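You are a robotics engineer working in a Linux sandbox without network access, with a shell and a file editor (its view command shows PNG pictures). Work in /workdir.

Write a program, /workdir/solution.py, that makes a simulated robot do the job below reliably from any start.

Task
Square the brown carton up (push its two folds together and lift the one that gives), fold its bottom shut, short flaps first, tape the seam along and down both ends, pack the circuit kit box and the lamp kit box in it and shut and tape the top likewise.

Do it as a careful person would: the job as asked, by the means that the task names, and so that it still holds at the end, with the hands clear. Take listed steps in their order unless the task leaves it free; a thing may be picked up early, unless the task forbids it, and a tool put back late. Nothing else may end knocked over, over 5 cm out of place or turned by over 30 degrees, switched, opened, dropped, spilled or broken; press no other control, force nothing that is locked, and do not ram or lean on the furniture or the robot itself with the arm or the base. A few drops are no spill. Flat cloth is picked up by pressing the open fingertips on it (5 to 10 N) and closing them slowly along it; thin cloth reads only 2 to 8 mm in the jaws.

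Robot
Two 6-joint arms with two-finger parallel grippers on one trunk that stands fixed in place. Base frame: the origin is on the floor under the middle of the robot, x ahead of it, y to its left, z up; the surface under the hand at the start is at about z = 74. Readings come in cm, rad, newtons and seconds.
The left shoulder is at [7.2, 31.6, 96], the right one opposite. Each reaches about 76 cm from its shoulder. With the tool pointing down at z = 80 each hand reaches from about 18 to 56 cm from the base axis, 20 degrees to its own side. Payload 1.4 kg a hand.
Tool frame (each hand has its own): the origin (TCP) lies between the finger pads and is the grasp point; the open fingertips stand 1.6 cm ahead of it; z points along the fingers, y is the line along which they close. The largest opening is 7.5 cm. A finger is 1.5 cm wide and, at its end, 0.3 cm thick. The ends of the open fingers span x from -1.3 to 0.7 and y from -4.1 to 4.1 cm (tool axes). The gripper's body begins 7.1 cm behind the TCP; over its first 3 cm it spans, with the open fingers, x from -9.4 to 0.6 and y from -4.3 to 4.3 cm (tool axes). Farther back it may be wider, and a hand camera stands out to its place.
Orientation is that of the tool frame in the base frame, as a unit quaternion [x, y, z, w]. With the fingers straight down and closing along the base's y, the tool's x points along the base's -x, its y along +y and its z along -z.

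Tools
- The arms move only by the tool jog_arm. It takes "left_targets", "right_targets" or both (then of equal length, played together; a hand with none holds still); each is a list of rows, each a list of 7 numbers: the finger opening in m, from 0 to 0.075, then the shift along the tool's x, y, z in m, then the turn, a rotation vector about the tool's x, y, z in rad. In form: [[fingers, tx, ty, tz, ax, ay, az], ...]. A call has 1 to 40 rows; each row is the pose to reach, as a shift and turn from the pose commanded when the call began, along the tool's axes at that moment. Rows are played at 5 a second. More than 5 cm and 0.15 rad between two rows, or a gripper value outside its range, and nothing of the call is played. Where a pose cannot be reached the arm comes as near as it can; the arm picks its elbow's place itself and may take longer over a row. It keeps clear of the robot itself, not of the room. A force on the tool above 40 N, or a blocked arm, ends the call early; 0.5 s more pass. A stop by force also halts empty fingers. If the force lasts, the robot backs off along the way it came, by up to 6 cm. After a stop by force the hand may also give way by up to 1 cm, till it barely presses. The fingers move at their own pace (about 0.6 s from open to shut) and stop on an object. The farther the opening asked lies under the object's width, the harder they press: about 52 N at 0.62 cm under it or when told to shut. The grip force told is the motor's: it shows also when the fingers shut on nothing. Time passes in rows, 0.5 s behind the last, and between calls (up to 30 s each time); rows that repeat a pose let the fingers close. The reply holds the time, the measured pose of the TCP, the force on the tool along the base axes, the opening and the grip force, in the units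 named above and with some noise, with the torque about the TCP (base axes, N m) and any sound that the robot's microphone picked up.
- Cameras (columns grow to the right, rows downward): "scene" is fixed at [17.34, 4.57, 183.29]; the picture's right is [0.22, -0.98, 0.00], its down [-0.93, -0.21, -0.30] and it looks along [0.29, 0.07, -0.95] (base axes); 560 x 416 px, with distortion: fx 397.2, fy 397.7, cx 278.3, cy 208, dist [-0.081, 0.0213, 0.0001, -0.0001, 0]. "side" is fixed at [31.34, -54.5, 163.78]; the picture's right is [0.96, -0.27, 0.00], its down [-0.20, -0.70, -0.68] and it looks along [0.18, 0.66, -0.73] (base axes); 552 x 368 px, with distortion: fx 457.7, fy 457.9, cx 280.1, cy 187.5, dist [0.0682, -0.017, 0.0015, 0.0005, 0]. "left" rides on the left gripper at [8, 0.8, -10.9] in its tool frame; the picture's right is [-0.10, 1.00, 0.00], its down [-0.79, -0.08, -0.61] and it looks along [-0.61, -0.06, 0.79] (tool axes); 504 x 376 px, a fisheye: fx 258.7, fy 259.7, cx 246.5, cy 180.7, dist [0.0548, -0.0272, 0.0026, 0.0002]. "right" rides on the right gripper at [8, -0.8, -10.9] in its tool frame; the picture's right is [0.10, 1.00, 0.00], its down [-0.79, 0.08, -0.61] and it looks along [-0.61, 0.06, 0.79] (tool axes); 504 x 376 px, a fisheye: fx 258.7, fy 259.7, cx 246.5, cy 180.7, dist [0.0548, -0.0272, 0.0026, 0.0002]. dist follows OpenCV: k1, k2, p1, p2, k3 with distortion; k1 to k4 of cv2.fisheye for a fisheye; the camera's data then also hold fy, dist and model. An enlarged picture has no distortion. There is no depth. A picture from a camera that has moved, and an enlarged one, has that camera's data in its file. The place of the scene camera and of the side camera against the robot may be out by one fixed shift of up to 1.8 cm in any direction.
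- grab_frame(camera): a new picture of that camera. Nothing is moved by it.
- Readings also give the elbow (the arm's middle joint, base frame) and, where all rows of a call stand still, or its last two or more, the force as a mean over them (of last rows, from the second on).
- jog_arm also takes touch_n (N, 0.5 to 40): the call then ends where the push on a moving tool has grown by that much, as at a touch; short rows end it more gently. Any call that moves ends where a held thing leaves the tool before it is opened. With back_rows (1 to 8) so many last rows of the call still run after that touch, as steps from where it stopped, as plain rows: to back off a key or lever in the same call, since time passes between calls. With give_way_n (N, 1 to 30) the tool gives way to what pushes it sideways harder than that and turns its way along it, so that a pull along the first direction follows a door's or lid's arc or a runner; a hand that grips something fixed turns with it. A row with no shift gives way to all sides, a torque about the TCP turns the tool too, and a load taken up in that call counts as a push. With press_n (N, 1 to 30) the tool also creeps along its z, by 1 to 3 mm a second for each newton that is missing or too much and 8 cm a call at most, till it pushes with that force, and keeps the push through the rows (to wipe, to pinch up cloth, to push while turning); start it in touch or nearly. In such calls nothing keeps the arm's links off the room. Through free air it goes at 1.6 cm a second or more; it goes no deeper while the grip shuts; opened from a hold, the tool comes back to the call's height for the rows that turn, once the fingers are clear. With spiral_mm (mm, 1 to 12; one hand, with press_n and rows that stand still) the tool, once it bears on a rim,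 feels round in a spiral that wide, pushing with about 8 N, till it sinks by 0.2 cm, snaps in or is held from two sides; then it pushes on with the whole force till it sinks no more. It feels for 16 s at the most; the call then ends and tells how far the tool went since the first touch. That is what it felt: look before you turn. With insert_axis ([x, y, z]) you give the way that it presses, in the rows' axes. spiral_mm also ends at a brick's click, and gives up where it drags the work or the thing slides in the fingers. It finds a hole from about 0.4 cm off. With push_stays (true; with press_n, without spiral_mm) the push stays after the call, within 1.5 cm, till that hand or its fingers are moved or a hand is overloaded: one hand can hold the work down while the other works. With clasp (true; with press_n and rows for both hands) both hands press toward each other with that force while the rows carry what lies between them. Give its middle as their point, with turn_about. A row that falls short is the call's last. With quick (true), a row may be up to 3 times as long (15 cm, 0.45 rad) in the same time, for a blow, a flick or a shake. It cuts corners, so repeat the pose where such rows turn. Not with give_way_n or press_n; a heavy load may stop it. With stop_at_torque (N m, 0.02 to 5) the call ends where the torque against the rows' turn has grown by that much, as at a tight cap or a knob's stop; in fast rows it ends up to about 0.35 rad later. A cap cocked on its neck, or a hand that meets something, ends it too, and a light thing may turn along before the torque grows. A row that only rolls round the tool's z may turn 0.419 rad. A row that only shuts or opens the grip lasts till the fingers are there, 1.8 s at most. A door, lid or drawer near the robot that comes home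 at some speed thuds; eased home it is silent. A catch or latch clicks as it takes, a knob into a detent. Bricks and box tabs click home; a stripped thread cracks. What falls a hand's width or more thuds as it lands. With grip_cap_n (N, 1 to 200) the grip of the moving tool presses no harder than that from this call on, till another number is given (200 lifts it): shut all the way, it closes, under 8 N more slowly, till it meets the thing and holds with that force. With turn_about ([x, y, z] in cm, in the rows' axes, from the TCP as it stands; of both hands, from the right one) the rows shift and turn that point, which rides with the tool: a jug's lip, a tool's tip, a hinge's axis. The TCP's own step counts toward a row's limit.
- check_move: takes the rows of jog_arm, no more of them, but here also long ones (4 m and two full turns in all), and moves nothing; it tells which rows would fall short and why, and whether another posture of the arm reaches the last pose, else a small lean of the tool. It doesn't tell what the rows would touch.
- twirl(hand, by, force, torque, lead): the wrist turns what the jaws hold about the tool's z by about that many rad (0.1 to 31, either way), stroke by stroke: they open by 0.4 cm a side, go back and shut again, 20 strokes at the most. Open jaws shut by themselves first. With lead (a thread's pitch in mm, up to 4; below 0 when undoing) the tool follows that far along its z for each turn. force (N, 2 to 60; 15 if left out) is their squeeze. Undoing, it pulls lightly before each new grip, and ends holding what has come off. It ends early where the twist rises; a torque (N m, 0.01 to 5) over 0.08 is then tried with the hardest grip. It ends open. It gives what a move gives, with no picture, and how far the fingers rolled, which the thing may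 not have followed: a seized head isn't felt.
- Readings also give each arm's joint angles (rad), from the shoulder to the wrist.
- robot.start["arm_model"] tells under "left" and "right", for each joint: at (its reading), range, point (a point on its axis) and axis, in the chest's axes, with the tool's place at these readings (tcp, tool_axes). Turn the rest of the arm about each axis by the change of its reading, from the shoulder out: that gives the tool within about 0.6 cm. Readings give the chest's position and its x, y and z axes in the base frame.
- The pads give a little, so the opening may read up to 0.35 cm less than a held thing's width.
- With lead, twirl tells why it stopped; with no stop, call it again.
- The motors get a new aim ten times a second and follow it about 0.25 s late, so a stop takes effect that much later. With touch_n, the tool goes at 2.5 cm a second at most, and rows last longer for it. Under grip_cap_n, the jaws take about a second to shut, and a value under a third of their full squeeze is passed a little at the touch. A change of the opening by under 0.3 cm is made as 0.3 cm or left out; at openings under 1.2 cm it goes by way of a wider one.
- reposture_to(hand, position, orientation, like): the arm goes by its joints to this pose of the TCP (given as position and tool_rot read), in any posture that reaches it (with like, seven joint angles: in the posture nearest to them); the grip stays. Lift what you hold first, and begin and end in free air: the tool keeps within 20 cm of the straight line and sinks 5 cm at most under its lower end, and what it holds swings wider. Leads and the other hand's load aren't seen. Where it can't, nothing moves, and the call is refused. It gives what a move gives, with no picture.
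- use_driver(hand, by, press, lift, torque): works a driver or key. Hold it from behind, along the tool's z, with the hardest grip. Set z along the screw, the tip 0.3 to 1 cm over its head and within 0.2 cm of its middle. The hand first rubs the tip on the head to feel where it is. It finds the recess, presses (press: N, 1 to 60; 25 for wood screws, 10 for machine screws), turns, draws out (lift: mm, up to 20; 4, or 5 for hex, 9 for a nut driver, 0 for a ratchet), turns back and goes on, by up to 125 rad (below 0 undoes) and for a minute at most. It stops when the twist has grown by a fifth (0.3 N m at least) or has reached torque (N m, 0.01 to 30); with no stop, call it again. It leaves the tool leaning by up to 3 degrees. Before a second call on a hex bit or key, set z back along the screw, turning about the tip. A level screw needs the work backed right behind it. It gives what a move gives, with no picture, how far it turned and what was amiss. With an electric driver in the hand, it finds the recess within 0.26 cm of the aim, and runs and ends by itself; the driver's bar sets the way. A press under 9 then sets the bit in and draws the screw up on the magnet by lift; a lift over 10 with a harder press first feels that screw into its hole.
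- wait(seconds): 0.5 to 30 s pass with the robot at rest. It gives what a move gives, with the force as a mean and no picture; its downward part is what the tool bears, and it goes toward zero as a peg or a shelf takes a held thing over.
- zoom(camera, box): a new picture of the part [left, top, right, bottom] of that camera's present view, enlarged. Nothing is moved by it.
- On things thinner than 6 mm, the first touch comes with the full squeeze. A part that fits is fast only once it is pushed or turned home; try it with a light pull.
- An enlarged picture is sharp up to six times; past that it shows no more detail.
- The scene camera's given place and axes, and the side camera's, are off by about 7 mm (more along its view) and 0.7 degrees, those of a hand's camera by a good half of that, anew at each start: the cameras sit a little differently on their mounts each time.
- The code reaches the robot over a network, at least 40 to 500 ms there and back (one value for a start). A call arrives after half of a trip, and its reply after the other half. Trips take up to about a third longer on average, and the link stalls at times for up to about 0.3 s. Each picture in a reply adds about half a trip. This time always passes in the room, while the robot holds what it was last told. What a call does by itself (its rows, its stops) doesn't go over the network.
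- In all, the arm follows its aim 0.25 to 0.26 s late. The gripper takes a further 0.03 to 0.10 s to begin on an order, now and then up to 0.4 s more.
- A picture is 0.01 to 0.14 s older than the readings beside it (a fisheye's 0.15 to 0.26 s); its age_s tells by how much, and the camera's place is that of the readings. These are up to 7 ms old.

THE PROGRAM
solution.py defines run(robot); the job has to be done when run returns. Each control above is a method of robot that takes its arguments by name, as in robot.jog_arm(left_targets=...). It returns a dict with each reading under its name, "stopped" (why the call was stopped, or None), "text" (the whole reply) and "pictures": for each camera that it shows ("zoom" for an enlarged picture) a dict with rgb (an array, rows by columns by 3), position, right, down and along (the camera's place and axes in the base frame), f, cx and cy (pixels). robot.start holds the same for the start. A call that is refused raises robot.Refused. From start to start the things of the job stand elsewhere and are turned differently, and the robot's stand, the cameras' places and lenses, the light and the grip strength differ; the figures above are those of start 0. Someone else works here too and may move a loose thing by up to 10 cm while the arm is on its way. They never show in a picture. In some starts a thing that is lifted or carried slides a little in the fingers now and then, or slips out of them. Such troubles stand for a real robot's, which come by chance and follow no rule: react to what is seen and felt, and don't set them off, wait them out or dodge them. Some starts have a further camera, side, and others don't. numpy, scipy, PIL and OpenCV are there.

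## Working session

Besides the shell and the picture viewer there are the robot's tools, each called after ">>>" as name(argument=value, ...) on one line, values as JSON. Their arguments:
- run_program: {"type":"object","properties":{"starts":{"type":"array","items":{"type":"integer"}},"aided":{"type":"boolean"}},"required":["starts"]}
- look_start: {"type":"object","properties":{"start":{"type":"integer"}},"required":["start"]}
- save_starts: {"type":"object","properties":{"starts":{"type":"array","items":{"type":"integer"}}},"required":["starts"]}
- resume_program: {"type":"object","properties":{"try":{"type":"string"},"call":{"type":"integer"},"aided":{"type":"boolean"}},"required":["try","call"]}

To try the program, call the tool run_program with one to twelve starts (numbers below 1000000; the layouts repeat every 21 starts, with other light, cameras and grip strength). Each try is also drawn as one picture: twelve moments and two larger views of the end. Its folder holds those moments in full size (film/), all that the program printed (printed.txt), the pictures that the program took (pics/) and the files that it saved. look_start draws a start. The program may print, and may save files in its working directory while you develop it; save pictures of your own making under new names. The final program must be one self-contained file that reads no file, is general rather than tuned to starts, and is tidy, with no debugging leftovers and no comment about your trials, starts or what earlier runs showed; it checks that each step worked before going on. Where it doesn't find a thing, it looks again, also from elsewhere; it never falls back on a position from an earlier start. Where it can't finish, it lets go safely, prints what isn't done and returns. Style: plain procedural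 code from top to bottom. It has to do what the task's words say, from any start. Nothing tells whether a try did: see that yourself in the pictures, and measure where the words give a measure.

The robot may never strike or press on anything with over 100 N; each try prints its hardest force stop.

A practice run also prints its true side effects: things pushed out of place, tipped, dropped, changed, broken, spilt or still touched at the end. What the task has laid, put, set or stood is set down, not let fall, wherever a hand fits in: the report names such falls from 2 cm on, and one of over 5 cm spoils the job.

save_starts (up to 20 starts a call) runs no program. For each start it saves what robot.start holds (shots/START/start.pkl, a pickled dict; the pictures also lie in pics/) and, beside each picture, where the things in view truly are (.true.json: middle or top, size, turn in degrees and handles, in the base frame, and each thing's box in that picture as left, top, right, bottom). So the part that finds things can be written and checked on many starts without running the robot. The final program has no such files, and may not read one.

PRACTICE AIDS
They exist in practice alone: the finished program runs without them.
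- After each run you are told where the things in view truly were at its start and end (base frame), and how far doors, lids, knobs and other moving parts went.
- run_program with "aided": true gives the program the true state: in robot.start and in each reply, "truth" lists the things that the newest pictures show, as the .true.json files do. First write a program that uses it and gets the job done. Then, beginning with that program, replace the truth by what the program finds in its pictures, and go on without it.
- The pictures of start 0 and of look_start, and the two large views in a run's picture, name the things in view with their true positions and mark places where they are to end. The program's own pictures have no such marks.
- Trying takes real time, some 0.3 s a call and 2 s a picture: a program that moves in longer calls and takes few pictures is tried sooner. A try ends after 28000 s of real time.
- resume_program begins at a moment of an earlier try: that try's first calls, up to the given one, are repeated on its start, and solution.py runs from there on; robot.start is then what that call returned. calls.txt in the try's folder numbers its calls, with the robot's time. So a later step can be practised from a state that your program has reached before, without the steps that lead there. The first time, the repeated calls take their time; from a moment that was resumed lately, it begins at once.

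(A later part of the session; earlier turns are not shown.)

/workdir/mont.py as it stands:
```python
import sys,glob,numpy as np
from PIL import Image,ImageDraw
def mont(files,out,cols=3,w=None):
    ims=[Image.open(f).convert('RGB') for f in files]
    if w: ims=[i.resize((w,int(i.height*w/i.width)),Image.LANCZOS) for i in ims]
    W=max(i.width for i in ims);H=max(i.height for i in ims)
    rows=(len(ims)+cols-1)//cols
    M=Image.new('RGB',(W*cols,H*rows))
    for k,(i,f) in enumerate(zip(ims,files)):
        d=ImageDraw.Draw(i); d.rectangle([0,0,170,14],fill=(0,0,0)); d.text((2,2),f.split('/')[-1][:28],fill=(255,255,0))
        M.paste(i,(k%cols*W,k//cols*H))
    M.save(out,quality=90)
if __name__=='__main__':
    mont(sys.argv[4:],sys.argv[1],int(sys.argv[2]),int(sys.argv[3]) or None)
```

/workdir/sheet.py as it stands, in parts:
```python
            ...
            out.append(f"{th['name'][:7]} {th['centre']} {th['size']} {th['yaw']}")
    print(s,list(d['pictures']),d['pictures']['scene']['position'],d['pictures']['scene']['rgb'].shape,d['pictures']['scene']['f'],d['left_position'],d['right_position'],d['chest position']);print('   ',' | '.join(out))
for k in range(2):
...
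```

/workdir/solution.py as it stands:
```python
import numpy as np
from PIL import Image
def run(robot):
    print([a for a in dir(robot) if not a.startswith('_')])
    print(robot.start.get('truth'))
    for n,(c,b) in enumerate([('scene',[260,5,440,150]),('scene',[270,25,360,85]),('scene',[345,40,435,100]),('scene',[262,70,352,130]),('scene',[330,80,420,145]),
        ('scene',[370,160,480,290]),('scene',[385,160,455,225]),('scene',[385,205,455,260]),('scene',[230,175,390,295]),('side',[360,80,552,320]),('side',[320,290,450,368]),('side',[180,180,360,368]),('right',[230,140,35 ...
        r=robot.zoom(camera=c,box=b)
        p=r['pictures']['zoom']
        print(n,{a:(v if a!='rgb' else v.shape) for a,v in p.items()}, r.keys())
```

```bash
cd /workdir; cat > lay.py <<'E'
import pickle,json,numpy as np,glob,os
for s in sorted((int(x) for x in os.listdir('shots')),key=lambda s:(s%21,s)):
    d=pickle.load(open(f'shots/{s}/start.pkl','rb'))
    T={}
    for f in glob.glob(f'shots/{s}/pics/*.true.json'):
        for th in json.load(open(f))['things']: T[th['name']]=th
    g=lambda n:(f"{T[n]['centre'][:2]} {T[n]['yaw']}" if n in T else '-')
    b=T.get('brown carton back wall')
    bw=f"{b['centre'][:2]} {np.degrees(np.arctan2(-b['axis'][1],-b['axis'][0])):.0f}" if b else '-'
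    print(s%21,s,'back',bw,'| C',g('circuit kit box'),'| L',g('lamp kit box'),'| gun',g('red tape gun'),'| scene',d['pictures']['scene']['position'].round(),'side',d['pictures']['side']['position'].round())
E
python3 lay.py
```

```text
0 0 back [45.9, -5.5] 5 | C [64.4, 25.7] -12.0 | L [55.4, 38.9] -149.0 | gun [53.9, -28.1] 21.0 | scene [ 17.   5. 183.] side [ 31. -54. 164.]
0 21 back [45.9, -5.5] 5 | C [64.4, 25.7] -12.0 | L [55.4, 38.9] -149.0 | gun [53.9, -28.1] 21.0 | scene [ 29.  42. 176.] side [ 30. -56. 140.]
1 1 back [57.5, -23.0] 31 | C [51.2, 13.3] 169.0 | L [48.2, 24.9] 20.0 | gun [58.6, -46.1] 10.0 | scene [ 30.   1. 185.] side [ 84. -62. 154.]
1 22 back [57.5, -23.0] 31 | C [51.1, 13.4] 169.0 | L [48.2, 24.9] 20.0 | gun - | scene [ 25.  22. 178.] side [ 30. -69. 143.]
2 2 back [44.3, -9.8] -14 | C [49.1, 32.3] 18.0 | L [45.8, 46.6] -130.0 | gun [54.0, -29.7] 16.0 | scene [ 18.   9. 185.] side [  9.  69. 159.]
2 23 back [44.3, -9.8] -14 | C [49.1, 32.3] 18.0 | L [45.8, 46.6] -130.0 | gun [54.0, -29.7] 16.0 | scene [ 22.  24. 185.] side [ 78.  80. 145.]
2 5000 back [44.3, -9.8] -14 | C [49.1, 32.4] 18.0 | L [45.8, 46.6] -130.0 | gun [54.0, -29.7] 16.0 | scene [ 17.   4. 184.] side [ 79. -52. 156.]
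3 3 back [47.0, -5.5] -0 | C [49.5, 28.0] 2.0 | L [50.0, 35.8] 173.0 | gun [50.4, -29.6] 10.0 | scene [ 32.   8. 188.] side [ 85. -90. 172.]
3 5001 back [47.0, -5.5] -0 | C [49.5, 28.0] 2.0 | L [50.0, 35.8] 173.0 | gun [50.4, -29.6] 10.0 | scene [ 33.  22. 180.] side [ -5.  73. 190.]
4 4 back [44.2, -14.6] -26 | C [52.8, 20.5] -151.0 | L [56.5, 34.1] 31.0 | gun [49.3, -39.7] 13.0 | scene [  8.  12. 217.] side [ 26. -48. 170.]
4 5002 back [44.2, -14.5] -26 | C [52.8, 20.5] -151.0 | L [56.5, 34.2] 31.0 | gun [49.3, -39.7] 13.0 | scene [ 26.   1. 186.] side [ 40. -57. 166.]
5 5 back [46.0, -14.7] -10 | C [50.2, 19.4] 28.0 | L [59.8, 35.2] 144.0 | gun [54.3, -36.6] 35.0 | scene [  2. -19. 210.] side [ 60. -67. 149.]
5 5003 back [46.0, -14.7] -10 | C [50.2, 19.4] 28.0 | L [59.8, 35.2] 144.0 | gun [54.3, -36.6] 35.0 | scene [ 15.  15. 180.] side [ 84. -59. 147.]
6 6 back [52.0, -0.5] -0 | C [57.8, 31.5] -2.0 | L [50.6, 43.7] -52.0 | gun [55.4, -24.6] 10.0 | scene [ 38.  23. 180.] side [ 34. -42. 153.]
7 7 back [52.0, -10.5] -0 | C [60.1, 20.4] -3.0 | L [52.5, 42.1] 51.0 | gun - | scene [ 31.  38. 178.] side [ 27. -87. 161.]
8 8 back [61.6, 9.1] 66 | C [43.7, 34.5] -5.0 | L [50.2, 45.1] -23.0 | gun [53.6, -20.3] -6.0 | scene [ 15.  32. 174.] side [ 42. -50. 142.]
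9 9 back [42.0, -15.5] -0 | C [49.9, 18.2] 165.0 | L [42.0, 35.9] -128.0 | gun [45.4, -39.6] 10.0 | scene [ 28.  13. 179.] side [ 67. -50. 154.]
10 10 back [51.8, -12.2] 8 | C [64.0, 23.0] 174.0 | L [50.5, 36.1] 179.0 | gun - | scene [ 31.  29. 178.] side [ 17. -55. 141.]
11 11 back [53.6, -6.7] 3 | C [38.2, 38.4] 106.0 | L [48.8, 43.9] 90.0 | gun [47.9, -25.8] -13.0 | scene [ 27.  26. 183.] side [  6. -43. 161.]
12 12 back [46.0, -4.7] -16 | C [46.3, 26.7] 0.0 | L [38.3, 41.5] -58.0 | gun [45.9, -27.6] 20.0 | scene [ 18.  29. 175.] side [ 13. -44. 160.]
13 13 back [47.0, -10.5] -0 | C [49.5, 23.0] 2.0 | L [50.4, 36.1] 103.0 | gun [50.4, -34.6] 10.0 | scene [ 33.   3. 179.] side [ 16. -65. 190.]
14 14 back [46.9, -30.8] -23 | C [65.9, 0.2] -42.0 | L [78.3, 13.1] -180.0 | gun [36.8, -47.4] -24.0 | scene [ 57.  35. 182.] side [109.  -0. 167.]
14 35 back [46.9, -30.8] -23 | C [65.9, 0.2] -42.0 | L [78.3, 13.1] -180.0 | gun [36.8, -47.4] -24.0 | scene [ 60.  33. 182.] side [122.   5. 154.]
14 77777 back [46.9, -30.8] -23 | C [65.9, 0.2] -42.0 | L [78.3, 13.1] -180.0 | gun [36.8, -47.4] -24.0 | scene [ 53.  30. 184.] side [ 46.  78. 150.]
15 15 back [47.8, -6.3] -3 | C [54.5, 28.0] 2.0 | L [48.9, 42.4] 40.0 | gun - | scene [ 38.   7. 182.] side [ 23.  74. 159.]
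15 77778 back [47.8, -6.3] -3 | C [54.5, 28.0] 2.0 | L [48.9, 42.4] 40.0 | gun - | scene [ 37.  16. 179.] side [ 29. -68. 179.]
16 16 back [41.2, -30.5] -27 | C [67.2, -8.7] -42.0 | L [73.8, 2.8] 123.0 | gun [34.3, -50.8] -15.0 | scene [ 61.   8. 174.] side [ 30. -64. 157.]
16 37 back [41.2, -30.5] -27 | C [67.2, -8.7] -42.0 | L [73.8, 2.8] 123.0 | gun [34.3, -50.8] -15.0 | scene [ 38.   6. 174.] side [ 82.  44. 147.]
16 100 back [41.2, -30.5] -27 | C [67.2, -8.7] -42.0 | L [73.8, 2.8] 123.0 | gun [34.3, -50.8] -15.0 | scene [ 43.  38. 214.] side [ 92.  33. 165.]
17 17 back [46.2, -16.8] -20 | C [51.2, 17.5] -10.0 | L [61.5, 29.9] 146.0 | gun [55.3, -38.6] 15.0 | scene [ 47.   7. 180.] side [ 10. -36. 164.]
17 101 back [46.2, -16.9] -20 | C [51.2, 17.5] -10.0 | L [61.5, 29.9] 146.0 | gun [55.3, -38.7] 15.0 | scene [ 12.   6. 180.] side [ 55. -76. 146.]
18 18 back [39.4, 4.7] -34 | C [41.7, 37.4] -15.0 | L [47.3, 52.9] -13.0 | gun [53.3, -19.6] 31.0 | scene [ 39.  28. 181.] side [ -8.  81. 188.]
18 102 back [39.4, 4.7] -34 | C [41.7, 37.4] -15.0 | L [47.3, 52.9] -13.0 | gun [53.3, -19.6] 31.0 | scene [ 21.  24. 178.] side [ 20. -49. 190.]
19 19 back [49.8, -15.8] -1 | C [52.8, 17.5] -11.0 | L [46.7, 32.1] -36.0 | gun [57.6, -34.8] 24.0 | scene [ 30. -30. 180.] side [ 19.  67. 157.]
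19 103 back [49.8, -15.8] -1 | C [52.8, 17.5] -11.0 | L [46.7, 32.1] -36.0 | gun [57.6, -34.8] 24.0 | scene [ 23. -17. 182.] side [ 20.  64. 160.]
20 104 back [49.3, -6.1] -9 | C [59.6, 29.6] 12.0 | L [44.2, 47.2] -91.0 | gun [56.6, -28.1] 25.0 | scene [ 38.  24. 182.] side [ 15. -55. 187.]
```

```bash
cd /workdir; mkdir -p src; cat > src/kin.py <<'E'
import numpy as np
from scipy.spatial.transform import Rotation
np.set_printoptions(precision=2, suppress=True, linewidth=150)
UP = np.array([0.0, 0.0, 1.0])
BASE = {"left": np.array([6.0, 30.0, 96.0]), "right": np.array([6.0, -30.0, 96.0])}
WRIST = np.array([-4.4, 0.0, -16.63])
TOOL0 = np.array([[0.0, 0, 1], [0, 1, 0], [-1, 0, 0]])
LOW = np.array([-2.58, -1.536, 0.035, -1.536, -1.536, -2.059])
HIGH = np.array([2.58, 2.059, 3.054, 1.536, 1.536, 2.059])
def unit(v):
    v = np.asarray(v, float)
    return v / np.linalg.norm(v)
def rot(axis, deg):
    return Rotation.from_rotvec(unit(axis) * np.radians(deg)).as_matrix()
def frame(p, R=np.eye(3)):
    T = np.eye(4); T[:3, :3] = R; T[:3, 3] = p
    return T
def at(T, p):
    return np.asarray(p, float) @ T[:3, :3].T + T[:3, 3]
def inv(T):
    return np.linalg.inv(T)
def aim(z, x=None, y=None):
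    z = unit(z)
    if x is None:
        x = np.cross(y, z)
    x = unit(np.asarray(x, float) - np.dot(x, z) * z)
    return np.column_stack([x, np.cross(z, x), z])
def heading(az, down):
    a, d = np.radians(az), np.radians(down)
    return np.array([np.cos(a) * np.cos(d), np.sin(a) * np.cos(d), -np.sin(d)])
def tool(az, down, roll=0.0):
    """Fingers along compass heading az, pitched down; roll 0: jaws level, straight finger edge underneath."""
    return rot(UP, az) @ rot([0, 1, 0], down) @ rot([1, 0, 0], roll) @ TOOL0
def joints(hand, T):
    R = T[:3, :3]
    w = at(T, WRIST) - BASE[hand]
    a1 = np.arctan2(w[1], w[0])
    c, s = np.cos(a1), np.sin(a1)
    M = np.array([[c, s, 0], [-s, c, 0], [0, 0, 1]]) @ R @ TOOL0.T
    a5 = np.arcsin(np.clip(M[1, 0], -1, 1))
    pitch = np.arctan2(-M[2, 0], M[0, 0])
    a6 = np.arctan2(-M[1, 2], M[1, 1])
    r = np.hypot(w[0], w[1]) - 2.0 - 7.4 * np.cos(pitch)
    h = w[2] + 7.4 * np.sin(pitch)
    d = np.hypot(r, h)
    l1, l2 = 26.4, 25.22
    bend = np.arccos(np.clip((d * d - l1 * l1 - l2 * l2) / (2 * l1 * l2), -1, 1))
    a2 = np.arctan2(r, h) - np.arctan2(l2 * np.sin(bend), l1 + l2 * np.cos(bend))
    a3 = bend + np.arctan2(6.0, 24.5)
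    a4 = (pitch - (a2 + a3 - np.pi / 2) + np.pi) % (2 * np.pi) - np.pi
    return np.array([a1, a2, a3, a4, a5, a6]), l1 + l2 - d
def margin(hand, T):
    """Room to the nearest joint limit in degrees; a centimetre of spare reach counts as 5."""
    q, spare = joints(hand, T)
    return min(np.degrees(min((q - LOW).min(), (HIGH - q).min())), 5 * spare)
def blend(A, B, s):
    v = Rotation.from_matrix(A[:3, :3].T @ B[:3, :3]).as_rotvec()
    return frame(A[:3, 3] + s * (B[:3, 3] - A[:3, 3]), A[:3, :3] @ Rotation.from_rotvec(s * v).as_matrix())
def apart(A, B):
    return np.linalg.norm(A[:3, 3] - B[:3, 3]), Rotation.from_matrix(A[:3, :3].T @ B[:3, :3]).magnitude()
E
cat > src/dev.py <<'E'
import time, pickle
from PIL import Image
S = {}
HANDS = ("left", "right")
def note(r):
    if "left_position" in r or "right_position" in r:
        for h in HANDS:
            if h + "_position" in r:
                S["pose"][h] = frame(r[h + "_position"], Rotation.from_quat(r[h + "_tool_rot"]).as_matrix())
                S["force"][h] = np.array(r[h + "_force"]); S["gap"][h] = r[h + "_finger_gap"]
    if "truth" in r: S["truth"] = {t["name"]: t for t in r["truth"]}
    S["last"] = r
    return r
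def begin(robot):
    S.update(robot=robot, pose={}, force={}, gap={}, n=0)
    note(robot.start)
    S["cmd"] = {h: S["pose"][h].copy() for h in HANDS}
    S["grip"] = {h: 7.5 if S["gap"][h] > 7.2 else S["gap"][h] for h in HANDS}
def call(name, **kw):
    S["n"] += 1
    return note(getattr(S["robot"], name)(**kw))
def move(left=None, right=None, grip={}, step=3.0, turn=0.12, hold=0, **opt):
    ways = {h: (w if isinstance(w, list) else [w]) for h, w in (("left", left), ("right", right)) if w is not None}
    for h in grip:
        ways.setdefault(h, [S["cmd"][h]])
    n = max(len(w) for w in ways.values())
    ways = {h: [S["cmd"][h]] + w + [w[-1]] * (n - len(w)) for h, w in ways.items()}
    S["grip"].update(grip)
    path = {h: [] for h in ways}
    for i in range(n):
        k = 1
        for h, w in ways.items():
            d, a = apart(w[i], w[i + 1])
            k = max(k, int(np.ceil(d / step)), int(np.ceil(a / turn)))
        for h, w in ways.items():
            path[h] += [blend(w[i], w[i + 1], (j + 1) / k) for j in range(k)]
    for h in path:
        path[h] += [path[h][-1]] * hold
        m = min(margin(h, T) for T in path[h])
        if m < 2: print("!! margin", h, round(m, 1))
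    total = len(next(iter(path.values())))
    for i in range(0, total, 40):
        kw = dict(opt)
        for h in path:
            rows = []
            for T in path[h][i:i + 40]:
                D = inv(S["cmd"][h]) @ T
                rows.append([S["grip"][h] / 100] + list(D[:3, 3] / 100) + list(Rotation.from_matrix(D[:3, :3]).as_rotvec()))
            kw[h + "_targets"] = [[float(x) for x in row] for row in rows]
        r = call("jog_arm", **kw)
        for h in path:
            S["cmd"][h] = path[h][i:i + 40][-1]
        if r["stopped"]:
            print("STOP", r["stopped"])
            for h in path: S["cmd"][h] = S["pose"][h].copy()
            break
    return r
def show(tag=""):
    out = f"[{S['n']}] {tag} "
    for h in HANDS:
        e = S["pose"][h][:3, 3] - S["cmd"][h][:3, 3]
        a = np.degrees(Rotation.from_matrix(S["pose"][h][:3, :3] @ S["cmd"][h][:3, :3].T).as_rotvec())
        out += f"{h[0]} p{S['pose'][h][:3,3].round(1)} e{e.round(1)} a{a.round(1)} F{S['force'][h].round()} g{S['gap'][h]:.2f} "
    print(out)
def parts():
    T = S.get("truth", {})
    print("    " + "; ".join((n.replace("brown carton ", "").replace("bottom flap","B").replace("top flap","T") + (f" {t['now']:.0f}" if "now" in t else f" {t.get('centre')} y{t['yaw']:.0f} t{t.get('tilt')}")) for n, t in T.items() if "inside" not in n and "kit" not in n))
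def proj(p, P):
    d = np.asarray(P, float) - p["position"]
    return np.array([p["cx"] + p["f"] * (d @ p["right"]) / (d @ p["along"]), p["cy"] + p["f"] * (d @ p["down"]) / (d @ p["along"])])
CAM = {}
def snap(cam, P=None, rad=22):
    if P is None: return call("grab_frame", camera=cam)["pictures"][cam]
    if cam not in CAM or cam in HANDS: CAM[cam] = S["robot"].start["pictures"][cam] if cam in S["robot"].start.get("pictures",{}) and cam not in HANDS else snap(cam)
    p = CAM[cam]; c = proj(p, P); w = p["f"] * rad / np.linalg.norm(np.asarray(P) - p["position"])
    H, W = p["rgb"].shape[:2]
    box = [int(max(0, c[0] - w)), int(max(0, c[1] - w * .75)), int(min(W, c[0] + w)), int(min(H, c[1] + w * .75))]
    return call("zoom", camera=cam, box=box)["pictures"]["zoom"]
E
cat > mk.sh <<'E'
#!/bin/bash
cat src/kin.py src/dev.py "$@" > solution.py
E
chmod +x mk.sh; cat > e1.py <<'E'
def run(robot):
    begin(robot)
    for h in HANDS: print(joints(h,S['pose'][h]), robot.start[h+'_joint angles'])
    t=time.time()
    r=move(left=frame([40,15,95],tool(-30,50)),right=frame([40,-15,95],tool(30,50)),grip=dict(left=0,right=7.5)); show('a'); print(time.time()-t, r['text'], list(r.get('pictures',{})))
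    r=call('wait',seconds=1); show('wait')
    r=call('check_move',left_targets=[[0,0,0,0,0,0,0],[0,0,0,0.5,0,0,0]]); print(r['text'])
    T=frame([40,15,90],tool(-30,50))
    r=call('reposture_to',hand='left',position=[40,15,90],orientation=list(Rotation.from_matrix(T[:3,:3]).as_quat())); S['cmd']['left']=T; show('rep'); print(r['text'])
    r=move(left=frame([40,15,95],tool(-30,50))); show('up')
    move(left=frame([42,8,92],tool(-60,10)),right=frame([40,-10,92],tool(20,10,0)),grip=dict(left=0,right=7.5)); show('b')
    snap('side',[35,0,95],25);snap('scene',[35,0,95],25)
    move(left=frame([42,8,92],tool(-60,10,90)),right=frame([40,-10,92],tool(20,10,90)),grip=dict(left=0,right=7.5)); show('c')
    snap('side',[35,0,95],25);snap('scene',[35,0,95],25)
    move(left=frame([40,15,95],tool(-30,50)),right=frame([40,-22,82],tool(20,70)),grip=dict(left=0,right=0)); show('d')
    r=move(right=frame([40,-22,72],tool(20,70)),step=0.4,touch_n=6); show('touch'); print(r['text'])
    r=call('wait',seconds=1); show('wait')
    r=move(right=S['cmd']['right']); show('still')
    r=move(right=frame([40,-22,82],tool(20,70))); show('up')
    print(time.time()-t)
E
./mk.sh e1.py
```

```text
(no output)
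```

>>> run_program(starts=[3], aided=true)

```text
start 3: the program ran to its end; ended at 33 s after 16 calls; force stops 0; side effects: none; picture: runs/005_start3/film.png
truly, at the start (base frame, cm): circuit kit box middle [49.5, 28.0, 77.2], turned 2.0 degrees; brown carton inside top [42.5, 9.5, 81.8], turned -90.0 degrees; lamp kit box middle [50.0, 35.8, 77.2], turned 173.0 degrees; red tape gun middle [50.4, -29.6, 76.9], turned 10.0 degrees; brown carton right bottom flap middle [38.5, -9.0, 74.4], turned to -0.0 degrees (shut 90.0, open 0.0); brown carton back bottom flap middle [38.1, -5.5, 75.1], turned to 0.0 degrees (shut 90.0, open 0.0); brown carton right wall middle [47.0, -9.0, 74.4], turned to 2.0 degrees (shut 90.0, open 0.0); brown carton back wall middle [47.0, -5.5, 75.1], turned to 178.0 degrees (shut 90.0, open 0.0); scrap tray middle [56.5, -63.0, 75.5], turned -90.0 degrees; brown carton right top flap middle [55.5, -9.0, 74.4], turned to -0.0 degrees (shut 90.0, open 0.0)
truly, at the end (base frame, cm): brown carton middle [47.0, 9.5, 74.2], turned -90.0 degrees; circuit kit box middle [49.5, 28.0, 77.2], turned 2.0 degrees; brown carton inside top [42.5, 9.5, 81.8], turned -90.0 degrees; lamp kit box middle [50.0, 35.8, 77.2], turned 173.0 degrees; brown carton right bottom flap middle [38.5, -9.0, 74.4], turned to -0.0 degrees (shut 90.0, open 0.0); red tape gun middle [50.4, -29.6, 76.9], turned 10.0 degrees; brown carton right wall middle [47.0, -9.0, 74.4], turned to 2.0 degrees (shut 90.0, open 0.0); brown carton back bottom flap middle [38.1, -5.5, 75.1], turned to 0.0 degrees (shut 90.0, open 0.0); brown carton back wall middle [47.0, -5.5, 75.1], turned to 178.0 degrees (shut 90.0, open 0.0); brown carton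 left bottom flap middle [38.5, 13.0, 74.8], turned to 0.0 degrees (shut 90.0, open 0.0); brown carton right top flap middle [55.5, -9.0, 74.4], turned to -0.0 degrees (shut 90.0, open 0.0); brown carton left wall middle [47.0, 13.0, 74.8], turned to 2.0 degrees (shut 90.0, open 0.0); brown carton front bottom flap middle [38.1, 9.5, 74.2], turned to 0.0 degrees (shut 90.0, open 0.0); brown carton back top flap middle [55.9, -5.5, 75.1], turned to 0.0 degrees (shut 90.0, open 0.0); brown carton left top flap middle [55.5, 13.0, 74.8], turned to 0.0 degrees (shut 90.0, open 0.0); brown carton front top flap middle [55.9, 9.5, 74.2], turned to 0.0 degrees (shut 90.0, open 0.0)
truly, parts that move: brown carton right bottom flap turns from 90 (shut) to 0 (open) degrees: -0 at the start, -0 to -0 on the way, -0 at the end; brown carton back bottom flap turns from 90 (shut) to 0 (open) degrees: 0 at the start, 0 to 0 on the way, 0 at the end; brown carton right wall turns from 90 (shut) to 0 (open) degrees: 2 at the start, 2 to 2 on the way, 2 at the end; brown carton back wall turns from 90 (shut) to 0 (open) degrees: 178 at the start, 178 to 178 on the way, 178 at the end; brown carton right top flap turns from 90 (shut) to 0 (open) degrees: -0 at the start, -0 to -0 on the way, -0 at the end; brown carton left bottom flap turns from 90 (shut) to 0 (open) degrees: 0 at the start, 0 to 0 on the way, 0 at the end; brown carton front bottom flap turns from 90 (shut) to 0 (open) degrees: 0 at the start, 0 to 0 on the way, 0 at the end; brown carton left wall turns from 90 (shut) to 0 (open) degrees: 2 at the start, 2 to 2 on the way, 2 at the end
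 122.41]
chest position: [-0.0, 0.02, 95.99]
chest axes: [[1.0, 0.0, 0.0], [0.0, 1.0, 0.0], [0.0, 0.0, 1.0]]
[5] up l p[40.6 14.7 95.2] e[ 0.6 -0.3  0.2] a[-0.6 -1.6 -0.5] F[ 1. -0. -2.] g0.00 r p[ 39.8 -15.   94.9] e[-0.2  0.  -0.1] a[0.  0.4 0.1] F[-1. -1.  2.] g7.49 
[6] b l p[42.   8.2 91.6] e[ 0.   0.2 -0.4] a[1.1 1.1 0.7] F[-0. -0.  4.] g0.00 r p[ 39.8 -10.   91.4] e[-0.2 -0.  -0.6] a[-1.2  1.6  0.9] F[ 0. -1.  4.] g7.49 
[9] c l p[41.9  8.  91.5] e[-0.1  0.  -0.5] a[-0.5  2.4 -0. ] F[1. 0. 3.] g0.00 r p[ 40.  -10.2  91.4] e[-0.  -0.2 -0.6] a[-2.2  0.4 -0.2] F[0. 1. 4.] g7.49 
[12] d l p[40.6 15.  95.4] e[ 0.6 -0.   0.3] a[ 0.6 -2.2 -0.8] F[-4.  1. -2.] g0.00 r p[ 40.1 -21.7  82.2] e[0.1 0.3 0.2] a[ 1.7 -0.5 -1. ] F[-5. -1.  1.] g0.00 
STOP stopped in row 18 (right hand): the force on the tool changed by as much as was asked; the commanded pose now lies on the row's line, as far along as the tool got
[13] touch l p[40.2 15.  95.1] e[0.2 0.  0.1] a[ 0.4 -0.8 -0.1] F[-1.  0. -1.] g0.00 r p[ 39.6 -21.8  75.9] e[0. 0. 0.] a[0. 0. 0.] F[ 2. -0.  4.] g0.00 
t: 27.6
left_position: [40.2, 15.02, 95.14]
left_tool_rot: [0.246, 0.905, -0.084, 0.336]
left_force: [-0.7, 0.0, -0.7]
left_ft_torque: [0.03, 0.0, 0.02]
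left_finger_gap: 0.0
left_gripper_force: 45.4
left_joint angles: [0.391, -0.052, 0.0, 2.105, 0.386, 1.494, -0.112]
left_elbow: [6.6, 29.79, 122.39]
right_position: [39.61, -21.83, 75.91]
right_tool_rot: [-0.167, 0.971, 0.036, 0.166]
right_force: [2.2, -0.1, 4.0]
right_ft_torque: [-0.05, 0.07, -0.03]
right_finger_gap: 0.0
right_gripper_force: 45.6
right_joint angles: [0.227, 0.492, 0.0, 2.187, 0.127, 1.518, -0.105]
right_elbow: [20.1, -26.7, 119.29]
right joints allow a turn about the tool's z of: [2.269, -1.92]
chest position: [-0.01, 0.02, 95.99]
chest axes: [[1.0, 0.0, 0.0001], [0.0, 1.0, 0.0], [-0.0001, 0.0, 1.0]]
stopped in row 18 (right hand): the force on the tool changed by as much as was asked; the commanded pose now lies on the row's line, as far along as the tool got
[14] wait l p[40.2 15.  95.2] e[0.2 0.  0.2] a[ 0.4 -0.8 -0.1] F[-1. -0.  0.] g0.00 r p[ 39.6 -21.8  75.9] e[0. 0. 0.] a[0. 0. 0.] F[2. 0. 2.] g0.00 
[15] still l p[40.2 15.  95.2] e[0.2 0.  0.2] a[ 0.4 -0.8 -0.1] F[ 0.  1. -1.] g0.00 r p[ 39.6 -21.8  75.9] e[0. 0. 0.] a[0. 0. 0.] F[ 2. -1.  2.] g0.00 
[16] up l p[40.2 15.  95.2] e[0.2 0.  0.2] a[ 0.4 -0.8 -0.1] F[-0.  0.  0.] g0.00 r p[ 40.3 -21.8  81.9] e[ 0.3  0.2 -0.1] a[ 0.8 -0.9 -0.4] F[ 2.  1. -3.] g0.00 
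36.75617265701294
```

```bash
cd /workdir; d=$(ls -d runs/* | tail -1); cat $d/printed.txt; ls $d/pics | grep png | tr '\n' ' '
```

```text
(array([0.91, 0.04, 1.68, 1.41, 0.  , 0.9 ]), np.float64(12.86908630427132)) [-0.915, 0.04, 0.0, 1.684, 1.41, 1.574, -0.906]
(array([-0.26,  0.11,  1.76,  1.28, -0.01, -0.25]), np.float64(14.167635820159049)) [-0.26, 0.112, 0.0, 1.759, 1.281, 1.576, -0.248]
[1] a l p[39.3 15.2 94.5] e[-0.7  0.2 -0.5] a[ 0.5  1.3 -0.8] F[-3.  3. -1.] g0.00 r p[ 39.6 -15.1  94.9] e[-0.4 -0.1 -0.1] a[-0.2  1.1  0.2] F[-0. -1.  2.] g7.49 
4.384982585906982 t: 3.8
left_position: [39.26, 15.16, 94.51]
left_tool_rot: [0.25, 0.91, -0.09, 0.318]
left_force: [-3.3, 2.6, -0.8]
left_ft_torque: [0.03, 0.04, -0.07]
left_finger_gap: 0.0
left_gripper_force: 44.6
left_joint angles: [0.389, -0.054, 0.0, 2.117, 0.412, 1.475, -0.115]
left_elbow: [6.49, 29.81, 122.41]
right_position: [39.61, -15.11, 94.88]
right_tool_rot: [-0.245, 0.911, 0.09, 0.321]
right_force: [-0.3, -0.6, 2.2]
right_ft_torque: [-0.05, 0.06, 0.03]
right_finger_gap: 7.49
right_gripper_force: 0.0
right_joint angles: [0.387, -0.051, 0.0, 2.101, 0.417, 1.478, -0.105]
right_elbow: [6.59, -29.7, 122.42]
left joints allow a turn about the tool's z of: [1.92, -2.269]
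right joints allow a turn about the tool's z of: [2.269, -1.92]
chest position: [-0.0, 0.02, 95.99]
chest axes: [[1.0, 0.0, 0.0], [0.0, 1.0, 0.0], [0.0, 0.0, 1.0]] []
[2] wait l p[39.6 15.  94.7] e[-0.4  0.1 -0.3] a[ 0.3  0.5 -0.6] F[-3.  2. -0.] g0.00 r p[ 39.9 -15.   95. ] e[-0.1  0.  -0. ] a[0.  0.4 0.1] F[ 0. -0.  2.] g7.49 
left hand would fall short: row 2 (row 2: the arm is stretched; short by 7.7 cm and 0.0 rad; no clear posture reaches the last pose from here)
[4] rep l p[39.2 15.3 89.8] e[-0.8  0.3 -0.2] a[ 0.8  1.8 -0.5] F[-0.  0.  3.] g0.00 r p[ 39.8 -15.   95. ] e[-0.1  0.  -0. ] a[0.  0.4 0.1] F[-1. -2.  2.] g7.49 
t: 7.6
left_position: [39.22, 15.27, 89.76]
left_tool_rot: [0.248, 0.912, -0.087, 0.314]
left_force: [-0.5, 0.3, 2.7]
left_ft_torque: [0.06, 0.06, -0.05]
left_finger_gap: 0.0
left_gripper_force: 44.9
left_joint angles: [0.389, 0.016, 0.0, 2.246, 0.223, 1.48, -0.11]
left_elbow: [8.2, 29.09, 122.4]
right_position: [39.85, -14.99, 94.96]
right_tool_rot: [-0.244, 0.909, 0.09, 0.327]
right_force: [-0.7, -1.8, 2.3]
right_ft_torque: [-0.01, 0.07, 0.07]
right_finger_gap: 7.49
right_gripper_force: 0.0
right_joint angles: [0.387, -0.049, 0.0, 2.103, 0.401, 1.478, -0.105]
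right_elbow: [6.68, -29.71, 122.41]
chest position: [-0.0, 0.02, 95.99]
chest axes: [[1.0, 0.0, 0.0], [0.0, 1.0, 0.0], [0.0, 0.0, 1.0]]
[5] up l p[40.6 14.7 95.2] e[ 0.6 -0.3  0.2] a[-0.6 -1.6 -0.5] F[ 1. -0. -2.] g0.00 r p[ 39.8 -15.   94.9] e[-0.2  0.  -0.1] a[0.  0.4 0.1] F[-1. -1.  2.] g7.49 
[6] b l p[42.   8.2 91.6] e[ 0.   0.2 -0.4] a[1.1 1.1 0.7] F[-0. -0.  4.] g0.00 r p[ 39.8 -10.   91.4] e[-0.2 -0.  -0.6] a[-1.2  1.6  0.9] F[ 0. -1.  4.] g7.49 
[9] c l p[41.9  8.  91.5] e[-0.1  0.  -0.5] a[-0.5  2.4 -0. ] F[1. 0. 3.] g0.00 r p[ 40.  -10.2  91.4] e[-0.  -0.2 -0.6] a[-2.2  0.4 -0.2] F[0. 1. 4.] g7.49 
[12] d l p[40.6 15.  95.4] e[ 0.6 -0.   0.3] a[ 0.6 -2.2 -0.8] F[-4.  1. -2.] g0.00 r p[ 40.1 -21.7  82.2] e[0.1 0.3 0.2] a[ 1.7 -0.5 -1. ] F[-5. -1.  1.] g0.00 
STOP stopped in row 18 (right hand): the force on the tool changed by as much as was asked; the commanded pose now lies on the row's line, as far along as the tool got
[13] touch l p[40.2 15.  95.1] e[0.2 0.  0.1] a[ 0.4 -0.8 -0.1] F[-1.  0. -1.] g0.00 r p[ 39.6 -21.8  75.9] e[0. 0. 0.] a[0. 0. 0.] F[ 2. -0.  4.] g0.00 
t: 27.6
left_position: [40.2, 15.02, 95.14]
left_tool_rot: [0.246, 0.905, -0.084, 0.336]
left_force: [-0.7, 0.0, -0.7]
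left_ft_torque: [0.03, 0.0, 0.02]
left_finger_gap: 0.0
left_gripper_force: 45.4
left_joint angles: [0.391, -0.052, 0.0, 2.105, 0.386, 1.494, -0.112]
left_elbow: [6.6, 29.79, 122.39]
right_position: [39.61, -21.83, 75.91]
right_tool_rot: [-0.167, 0.971, 0.036, 0.166]
right_force: [2.2, -0.1, 4.0]
right_ft_torque: [-0.05, 0.07, -0.03]
right_finger_gap: 0.0
right_gripper_force: 45.6
right_joint angles: [0.227, 0.492, 0.0, 2.187, 0.127, 1.518, -0.105]
right_elbow: [20.1, -26.7, 119.29]
right joints allow a turn about the tool's z of: [2.269, -1.92]
chest position: [-0.01, 0.02, 95.99]
chest axes: [[1.0, 0.0, 0.0001], [0.0, 1.0, 0.0], [-0.0001, 0.0, 1.0]]
stopped in row 18 (right hand): the force on the tool changed by as much as was asked; the commanded pose now lies on the row's line, as far along as the tool got
[14] wait l p[40.2 15.  95.2] e[0.2 0.  0.2] a[ 0.4 -0.8 -0.1] F[-1. -0.  0.] g0.00 r p[ 39.6 -21.8  75.9] e[0. 0. 0.] a[0. 0. 0.] F[2. 0. 2.] g0.00 
[15] still l p[40.2 15.  95.2] e[0.2 0.  0.2] a[ 0.4 -0.8 -0.1] F[ 0.  1. -1.] g0.00 r p[ 39.6 -21.8  75.9] e[0. 0. 0.] a[0. 0. 0.] F[ 2. -1.  2.] g0.00 
[16] up l p[40.2 15.  95.2] e[0.2 0.  0.2] a[ 0.4 -0.8 -0.1] F[-0.  0.  0.] g0.00 r p[ 40.3 -21.8  81.9] e[ 0.3  0.2 -0.1] a[ 0.8 -0.9 -0.4] F[ 2.  1. -3.] g0.00 
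36.75617265701294
000_left.png 000_right.png 000_scene.png 000_side.png 009_zoom.png 010_zoom.png 013_zoom.png 014_zoom.png 
```

```bash
cd /workdir; d=$(ls -d runs/* | tail -1); python3 mont.py v/a.jpg 2 800 $d/pics/*zoom.png
```

```text
(no output)
```

View /workdir/v/a.jpg

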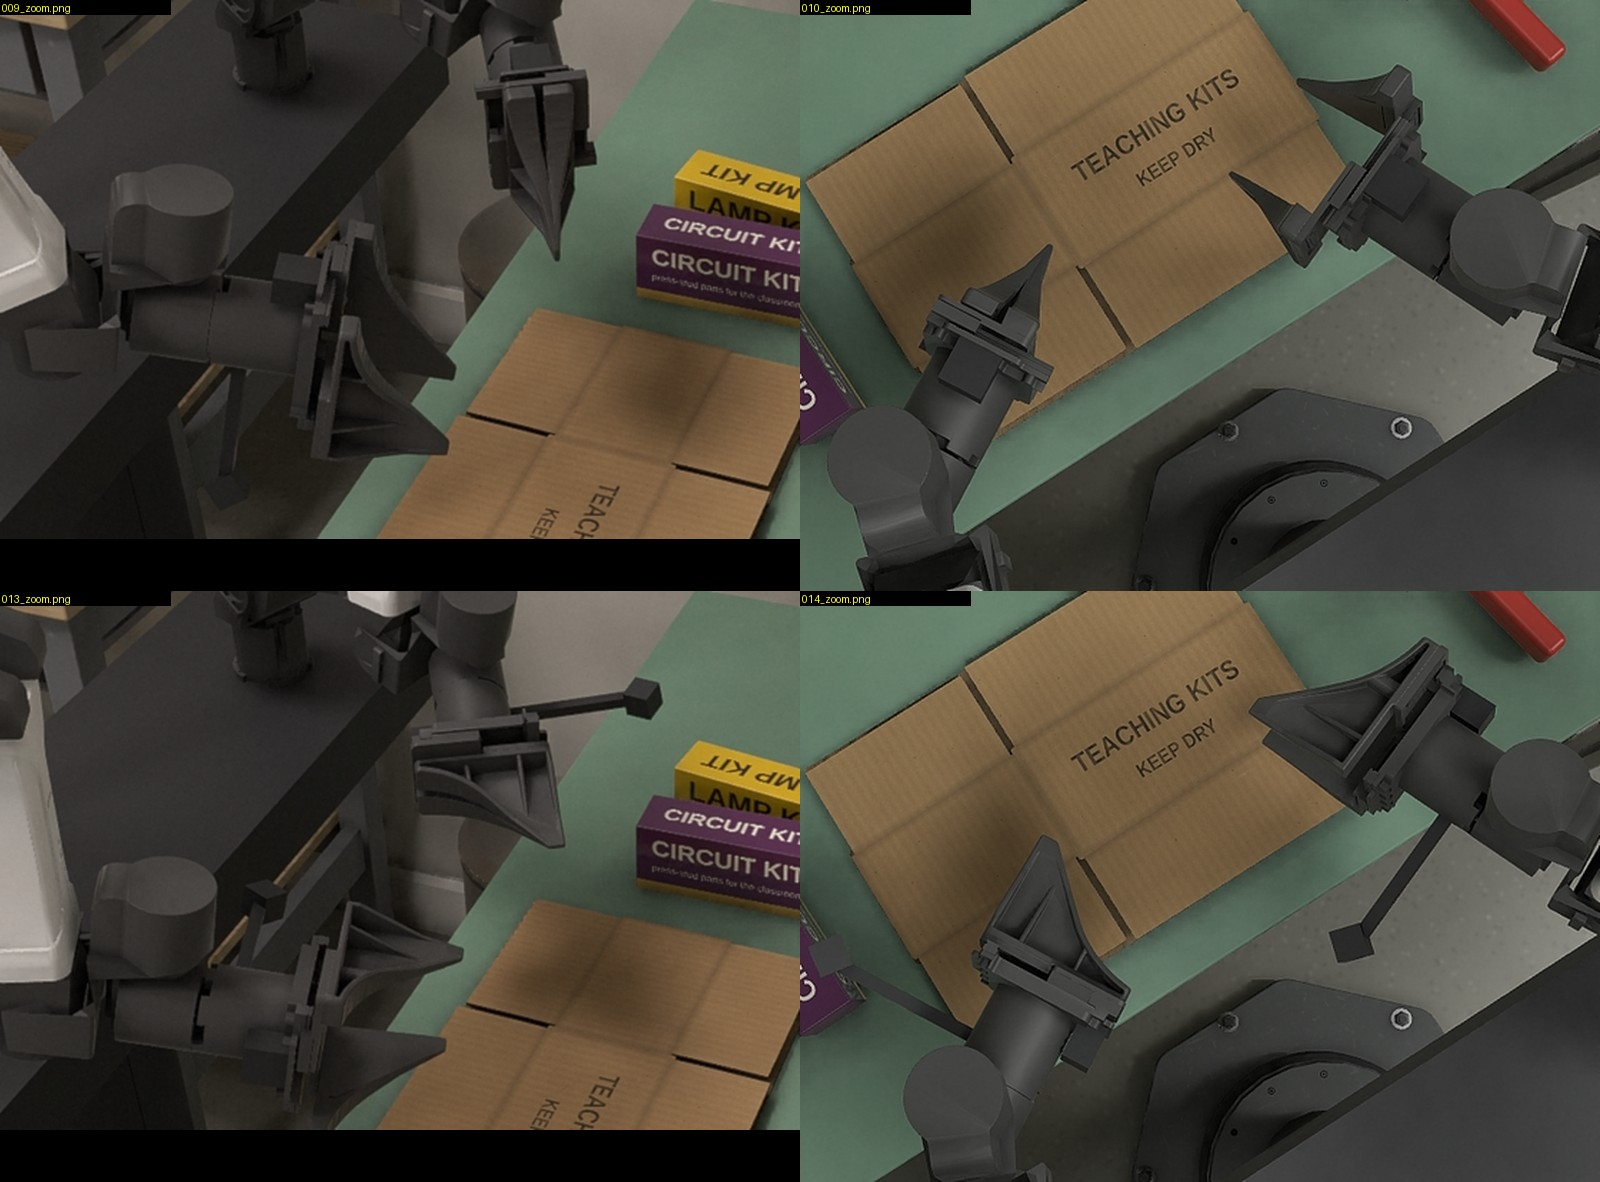

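```bash
cd /workdir; python3 - <<'E'
s=open('src/dev.py').read()
s=s.replace('''            print("STOP", r["stopped"])
            for h in path: S["cmd"][h] = S["pose"][h].copy()
''','''            print("STOP", r["stopped"])
            for h in path:
                pts = ([first[h]] + path[h])[i:i + 41]
                fine = [blend(a, b, s) for a, b in zip(pts, pts[1:]) for s in np.linspace(0, 1, 11)]
                S["cmd"][h] = min(fine, key=lambda T: np.dot(apart(T, S["pose"][h]), [1, 10]))
''').replace('''    total = len(''','''    first = dict(S["cmd"])
    total = len(''')
s+='''
TIP = np.array([-0.3, 0, 1.6])
def tip(P, R, off=TIP):
    return frame(np.asarray(P, float) - R @ off, R)
import builtins
LOG = open("log.txt", "a")
def print(*a):
    builtins.print(*a, file=LOG, flush=True)
def save(name="state"):
    pickle.dump({k: S[k] for k in S if k not in ("robot", "last")}, open(name + ".pkl", "wb"))
'''
open('src/dev.py','w').write(s)
E
cat > e2.py <<'E'
def run(robot):
    begin(robot)
    RL=tool(-25,60); RR=tool(45,55)
    move(left=tip([47,22.5,86],RL),right=tip([47,-18.5,86],RR),grip=dict(left=0,right=0))
    snap('scene',[47,0,76],30); parts()
    move(left=tip([47,22.5,73.8],RL),right=tip([47,-18.5,73.8],RR),step=1.5,hold=2); show('down'); parts()
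    move(left=tip([47,20.5,73.9],RL),right=tip([47,-16,73.9],RR),step=0.5,hold=2); show('push'); parts()
    snap('side',[47,0,76],30);parts()
    for a in (10,25,45,70,90):
        r=np.radians(a)
        move(right=tip([47,-1.5-13.5*np.cos(r),73.9+13.5*np.sin(r)],RR),step=0.7,hold=2); show(f'lift{a}'); parts()
        snap('side',[47,0,76],30);parts()
    move(right=tip([47,-10,87],RR),step=1,hold=5); show('release')
    snap('side',[47,0,76],30);parts()
E
./mk.sh e2.py; cat > last.sh <<'E'
#!/bin/bash
d=$(ls -d runs/* | tail -1); echo $d; cat $d/log.txt $d/printed.txt 2>/dev/null
python3 mont.py v/a.jpg ${1:-3} ${2:-480} $(ls $d/pics/*.png | grep -v '/000_' | tail -${3:-12})
E
chmod +x last.sh
```

```text
(no output)
```

>>> run_program(starts=[3], aided=true)

```text
start 3: the program ran to its end; ended at 33 s after 17 calls; force stops 1, the hardest at 41 N; side effects: none; picture: runs/006_start3/film.png
truly, at the start (base frame, cm): circuit kit box middle [49.5, 28.0, 77.2], turned 2.0 degrees; brown carton inside top [42.5, 9.5, 81.8], turned -90.0 degrees; lamp kit box middle [50.0, 35.8, 77.2], turned 173.0 degrees; red tape gun middle [50.4, -29.6, 76.9], turned 10.0 degrees; brown carton right bottom flap middle [38.5, -9.0, 74.4], turned to -0.0 degrees (shut 90.0, open 0.0); brown carton back bottom flap middle [38.1, -5.5, 75.1], turned to 0.0 degrees (shut 90.0, open 0.0); brown carton right wall middle [47.0, -9.0, 74.4], turned to 2.0 degrees (shut 90.0, open 0.0); brown carton back wall middle [47.0, -5.5, 75.1], turned to 178.0 degrees (shut 90.0, open 0.0); scrap tray middle [56.5, -63.0, 75.5], turned -90.0 degrees; brown carton right top flap middle [55.5, -9.0, 74.4], turned to -0.0 degrees (shut 90.0, open 0.0)
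truly, at the end (base frame, cm): circuit kit box middle [49.5, 28.5, 77.2], turned -1.0 degrees; brown carton inside top [42.6, 10.6, 81.8], turned -90.0 degrees; lamp kit box middle [50.0, 35.8, 77.2], turned 173.0 degrees; brown carton left wall middle [47.1, 14.1, 74.8], turned to 2.0 degrees (shut 90.0, open 0.0); brown carton left bottom flap middle [38.6, 14.1, 74.8], turned to 0.0 degrees (shut 90.0, open 0.0); brown carton left top flap middle [55.6, 14.0, 74.8], turned to 0.0 degrees (shut 90.0, open 0.0); brown carton right wall middle [46.9, -8.0, 74.4], turned to 2.0 degrees (shut 90.0, open 0.0); brown carton back wall middle [46.9, -4.4, 75.1], turned to 178.0 degrees (shut 90.0, open 0.0); brown carton front bottom flap middle [38.2, 10.6, 74.2], turned to 0.0 degrees (shut 90.0, open 0.0); brown carton right bottom flap middle [38.4, -7.9, 74.4], turned to -0.0 degrees (shut 90.0, open 0.0); brown carton front top flap middle [56.0, 10.5, 74.2], turned to 0.0 degrees (shut 90.0, open 0.0); brown carton back bottom flap middle [38.1, -4.4, 75.1], turned to 0.0 degrees (shut 90.0, open 0.0); brown carton right top flap middle [55.4, -8.0, 74.4], turned to -0.0 degrees (shut 90.0, open 0.0); brown carton back top flap middle [55.8, -4.5, 75.1], turned to 0.0 degrees (shut 90.0, open 0.0); red tape gun middle [50.4, -29.6, 76.9], turned 10.0 degrees; carton leaflet middle [87.4, 2.0, 87.3], turned -90.0 degrees
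truly, parts that move: brown carton right bottom flap turns from 90 (shut) to 0 (open) degrees: -0 at the start, -0 to -0 on the way, -0 at the end; brown carton back bottom flap turns from 90 (shut) to 0 (open) degrees: 0 at the start, 0 to 0 on the way, 0 at the end; brown carton right wall turns from 90 (shut) to 0 (open) degrees: 2 at the start, 2 to 2 on the way, 2 at the end; brown carton back wall turns from 90 (shut) to 0 (open) degrees: 178 at the start, 178 to 178 on the way, 178 at the end; brown carton right top flap turns from 90 (shut) to 0 (open) degrees: -0 at the start, -0 to -0 on the way, -0 at the end; brown carton left wall turns from 90 (shut) to 0 (open) degrees: 2 at the start, 2 to 2 on the way, 2 at the end; brown carton left bottom flap turns from 90 (shut) to 0 (open) degrees: 0 at the start, 0 to 0 on the way, 0 at the end; brown carton left top flap turns from 90 (shut) to 0 (open) degrees: 0 at the start, 0 to 0 on the way, 0 at the end
```

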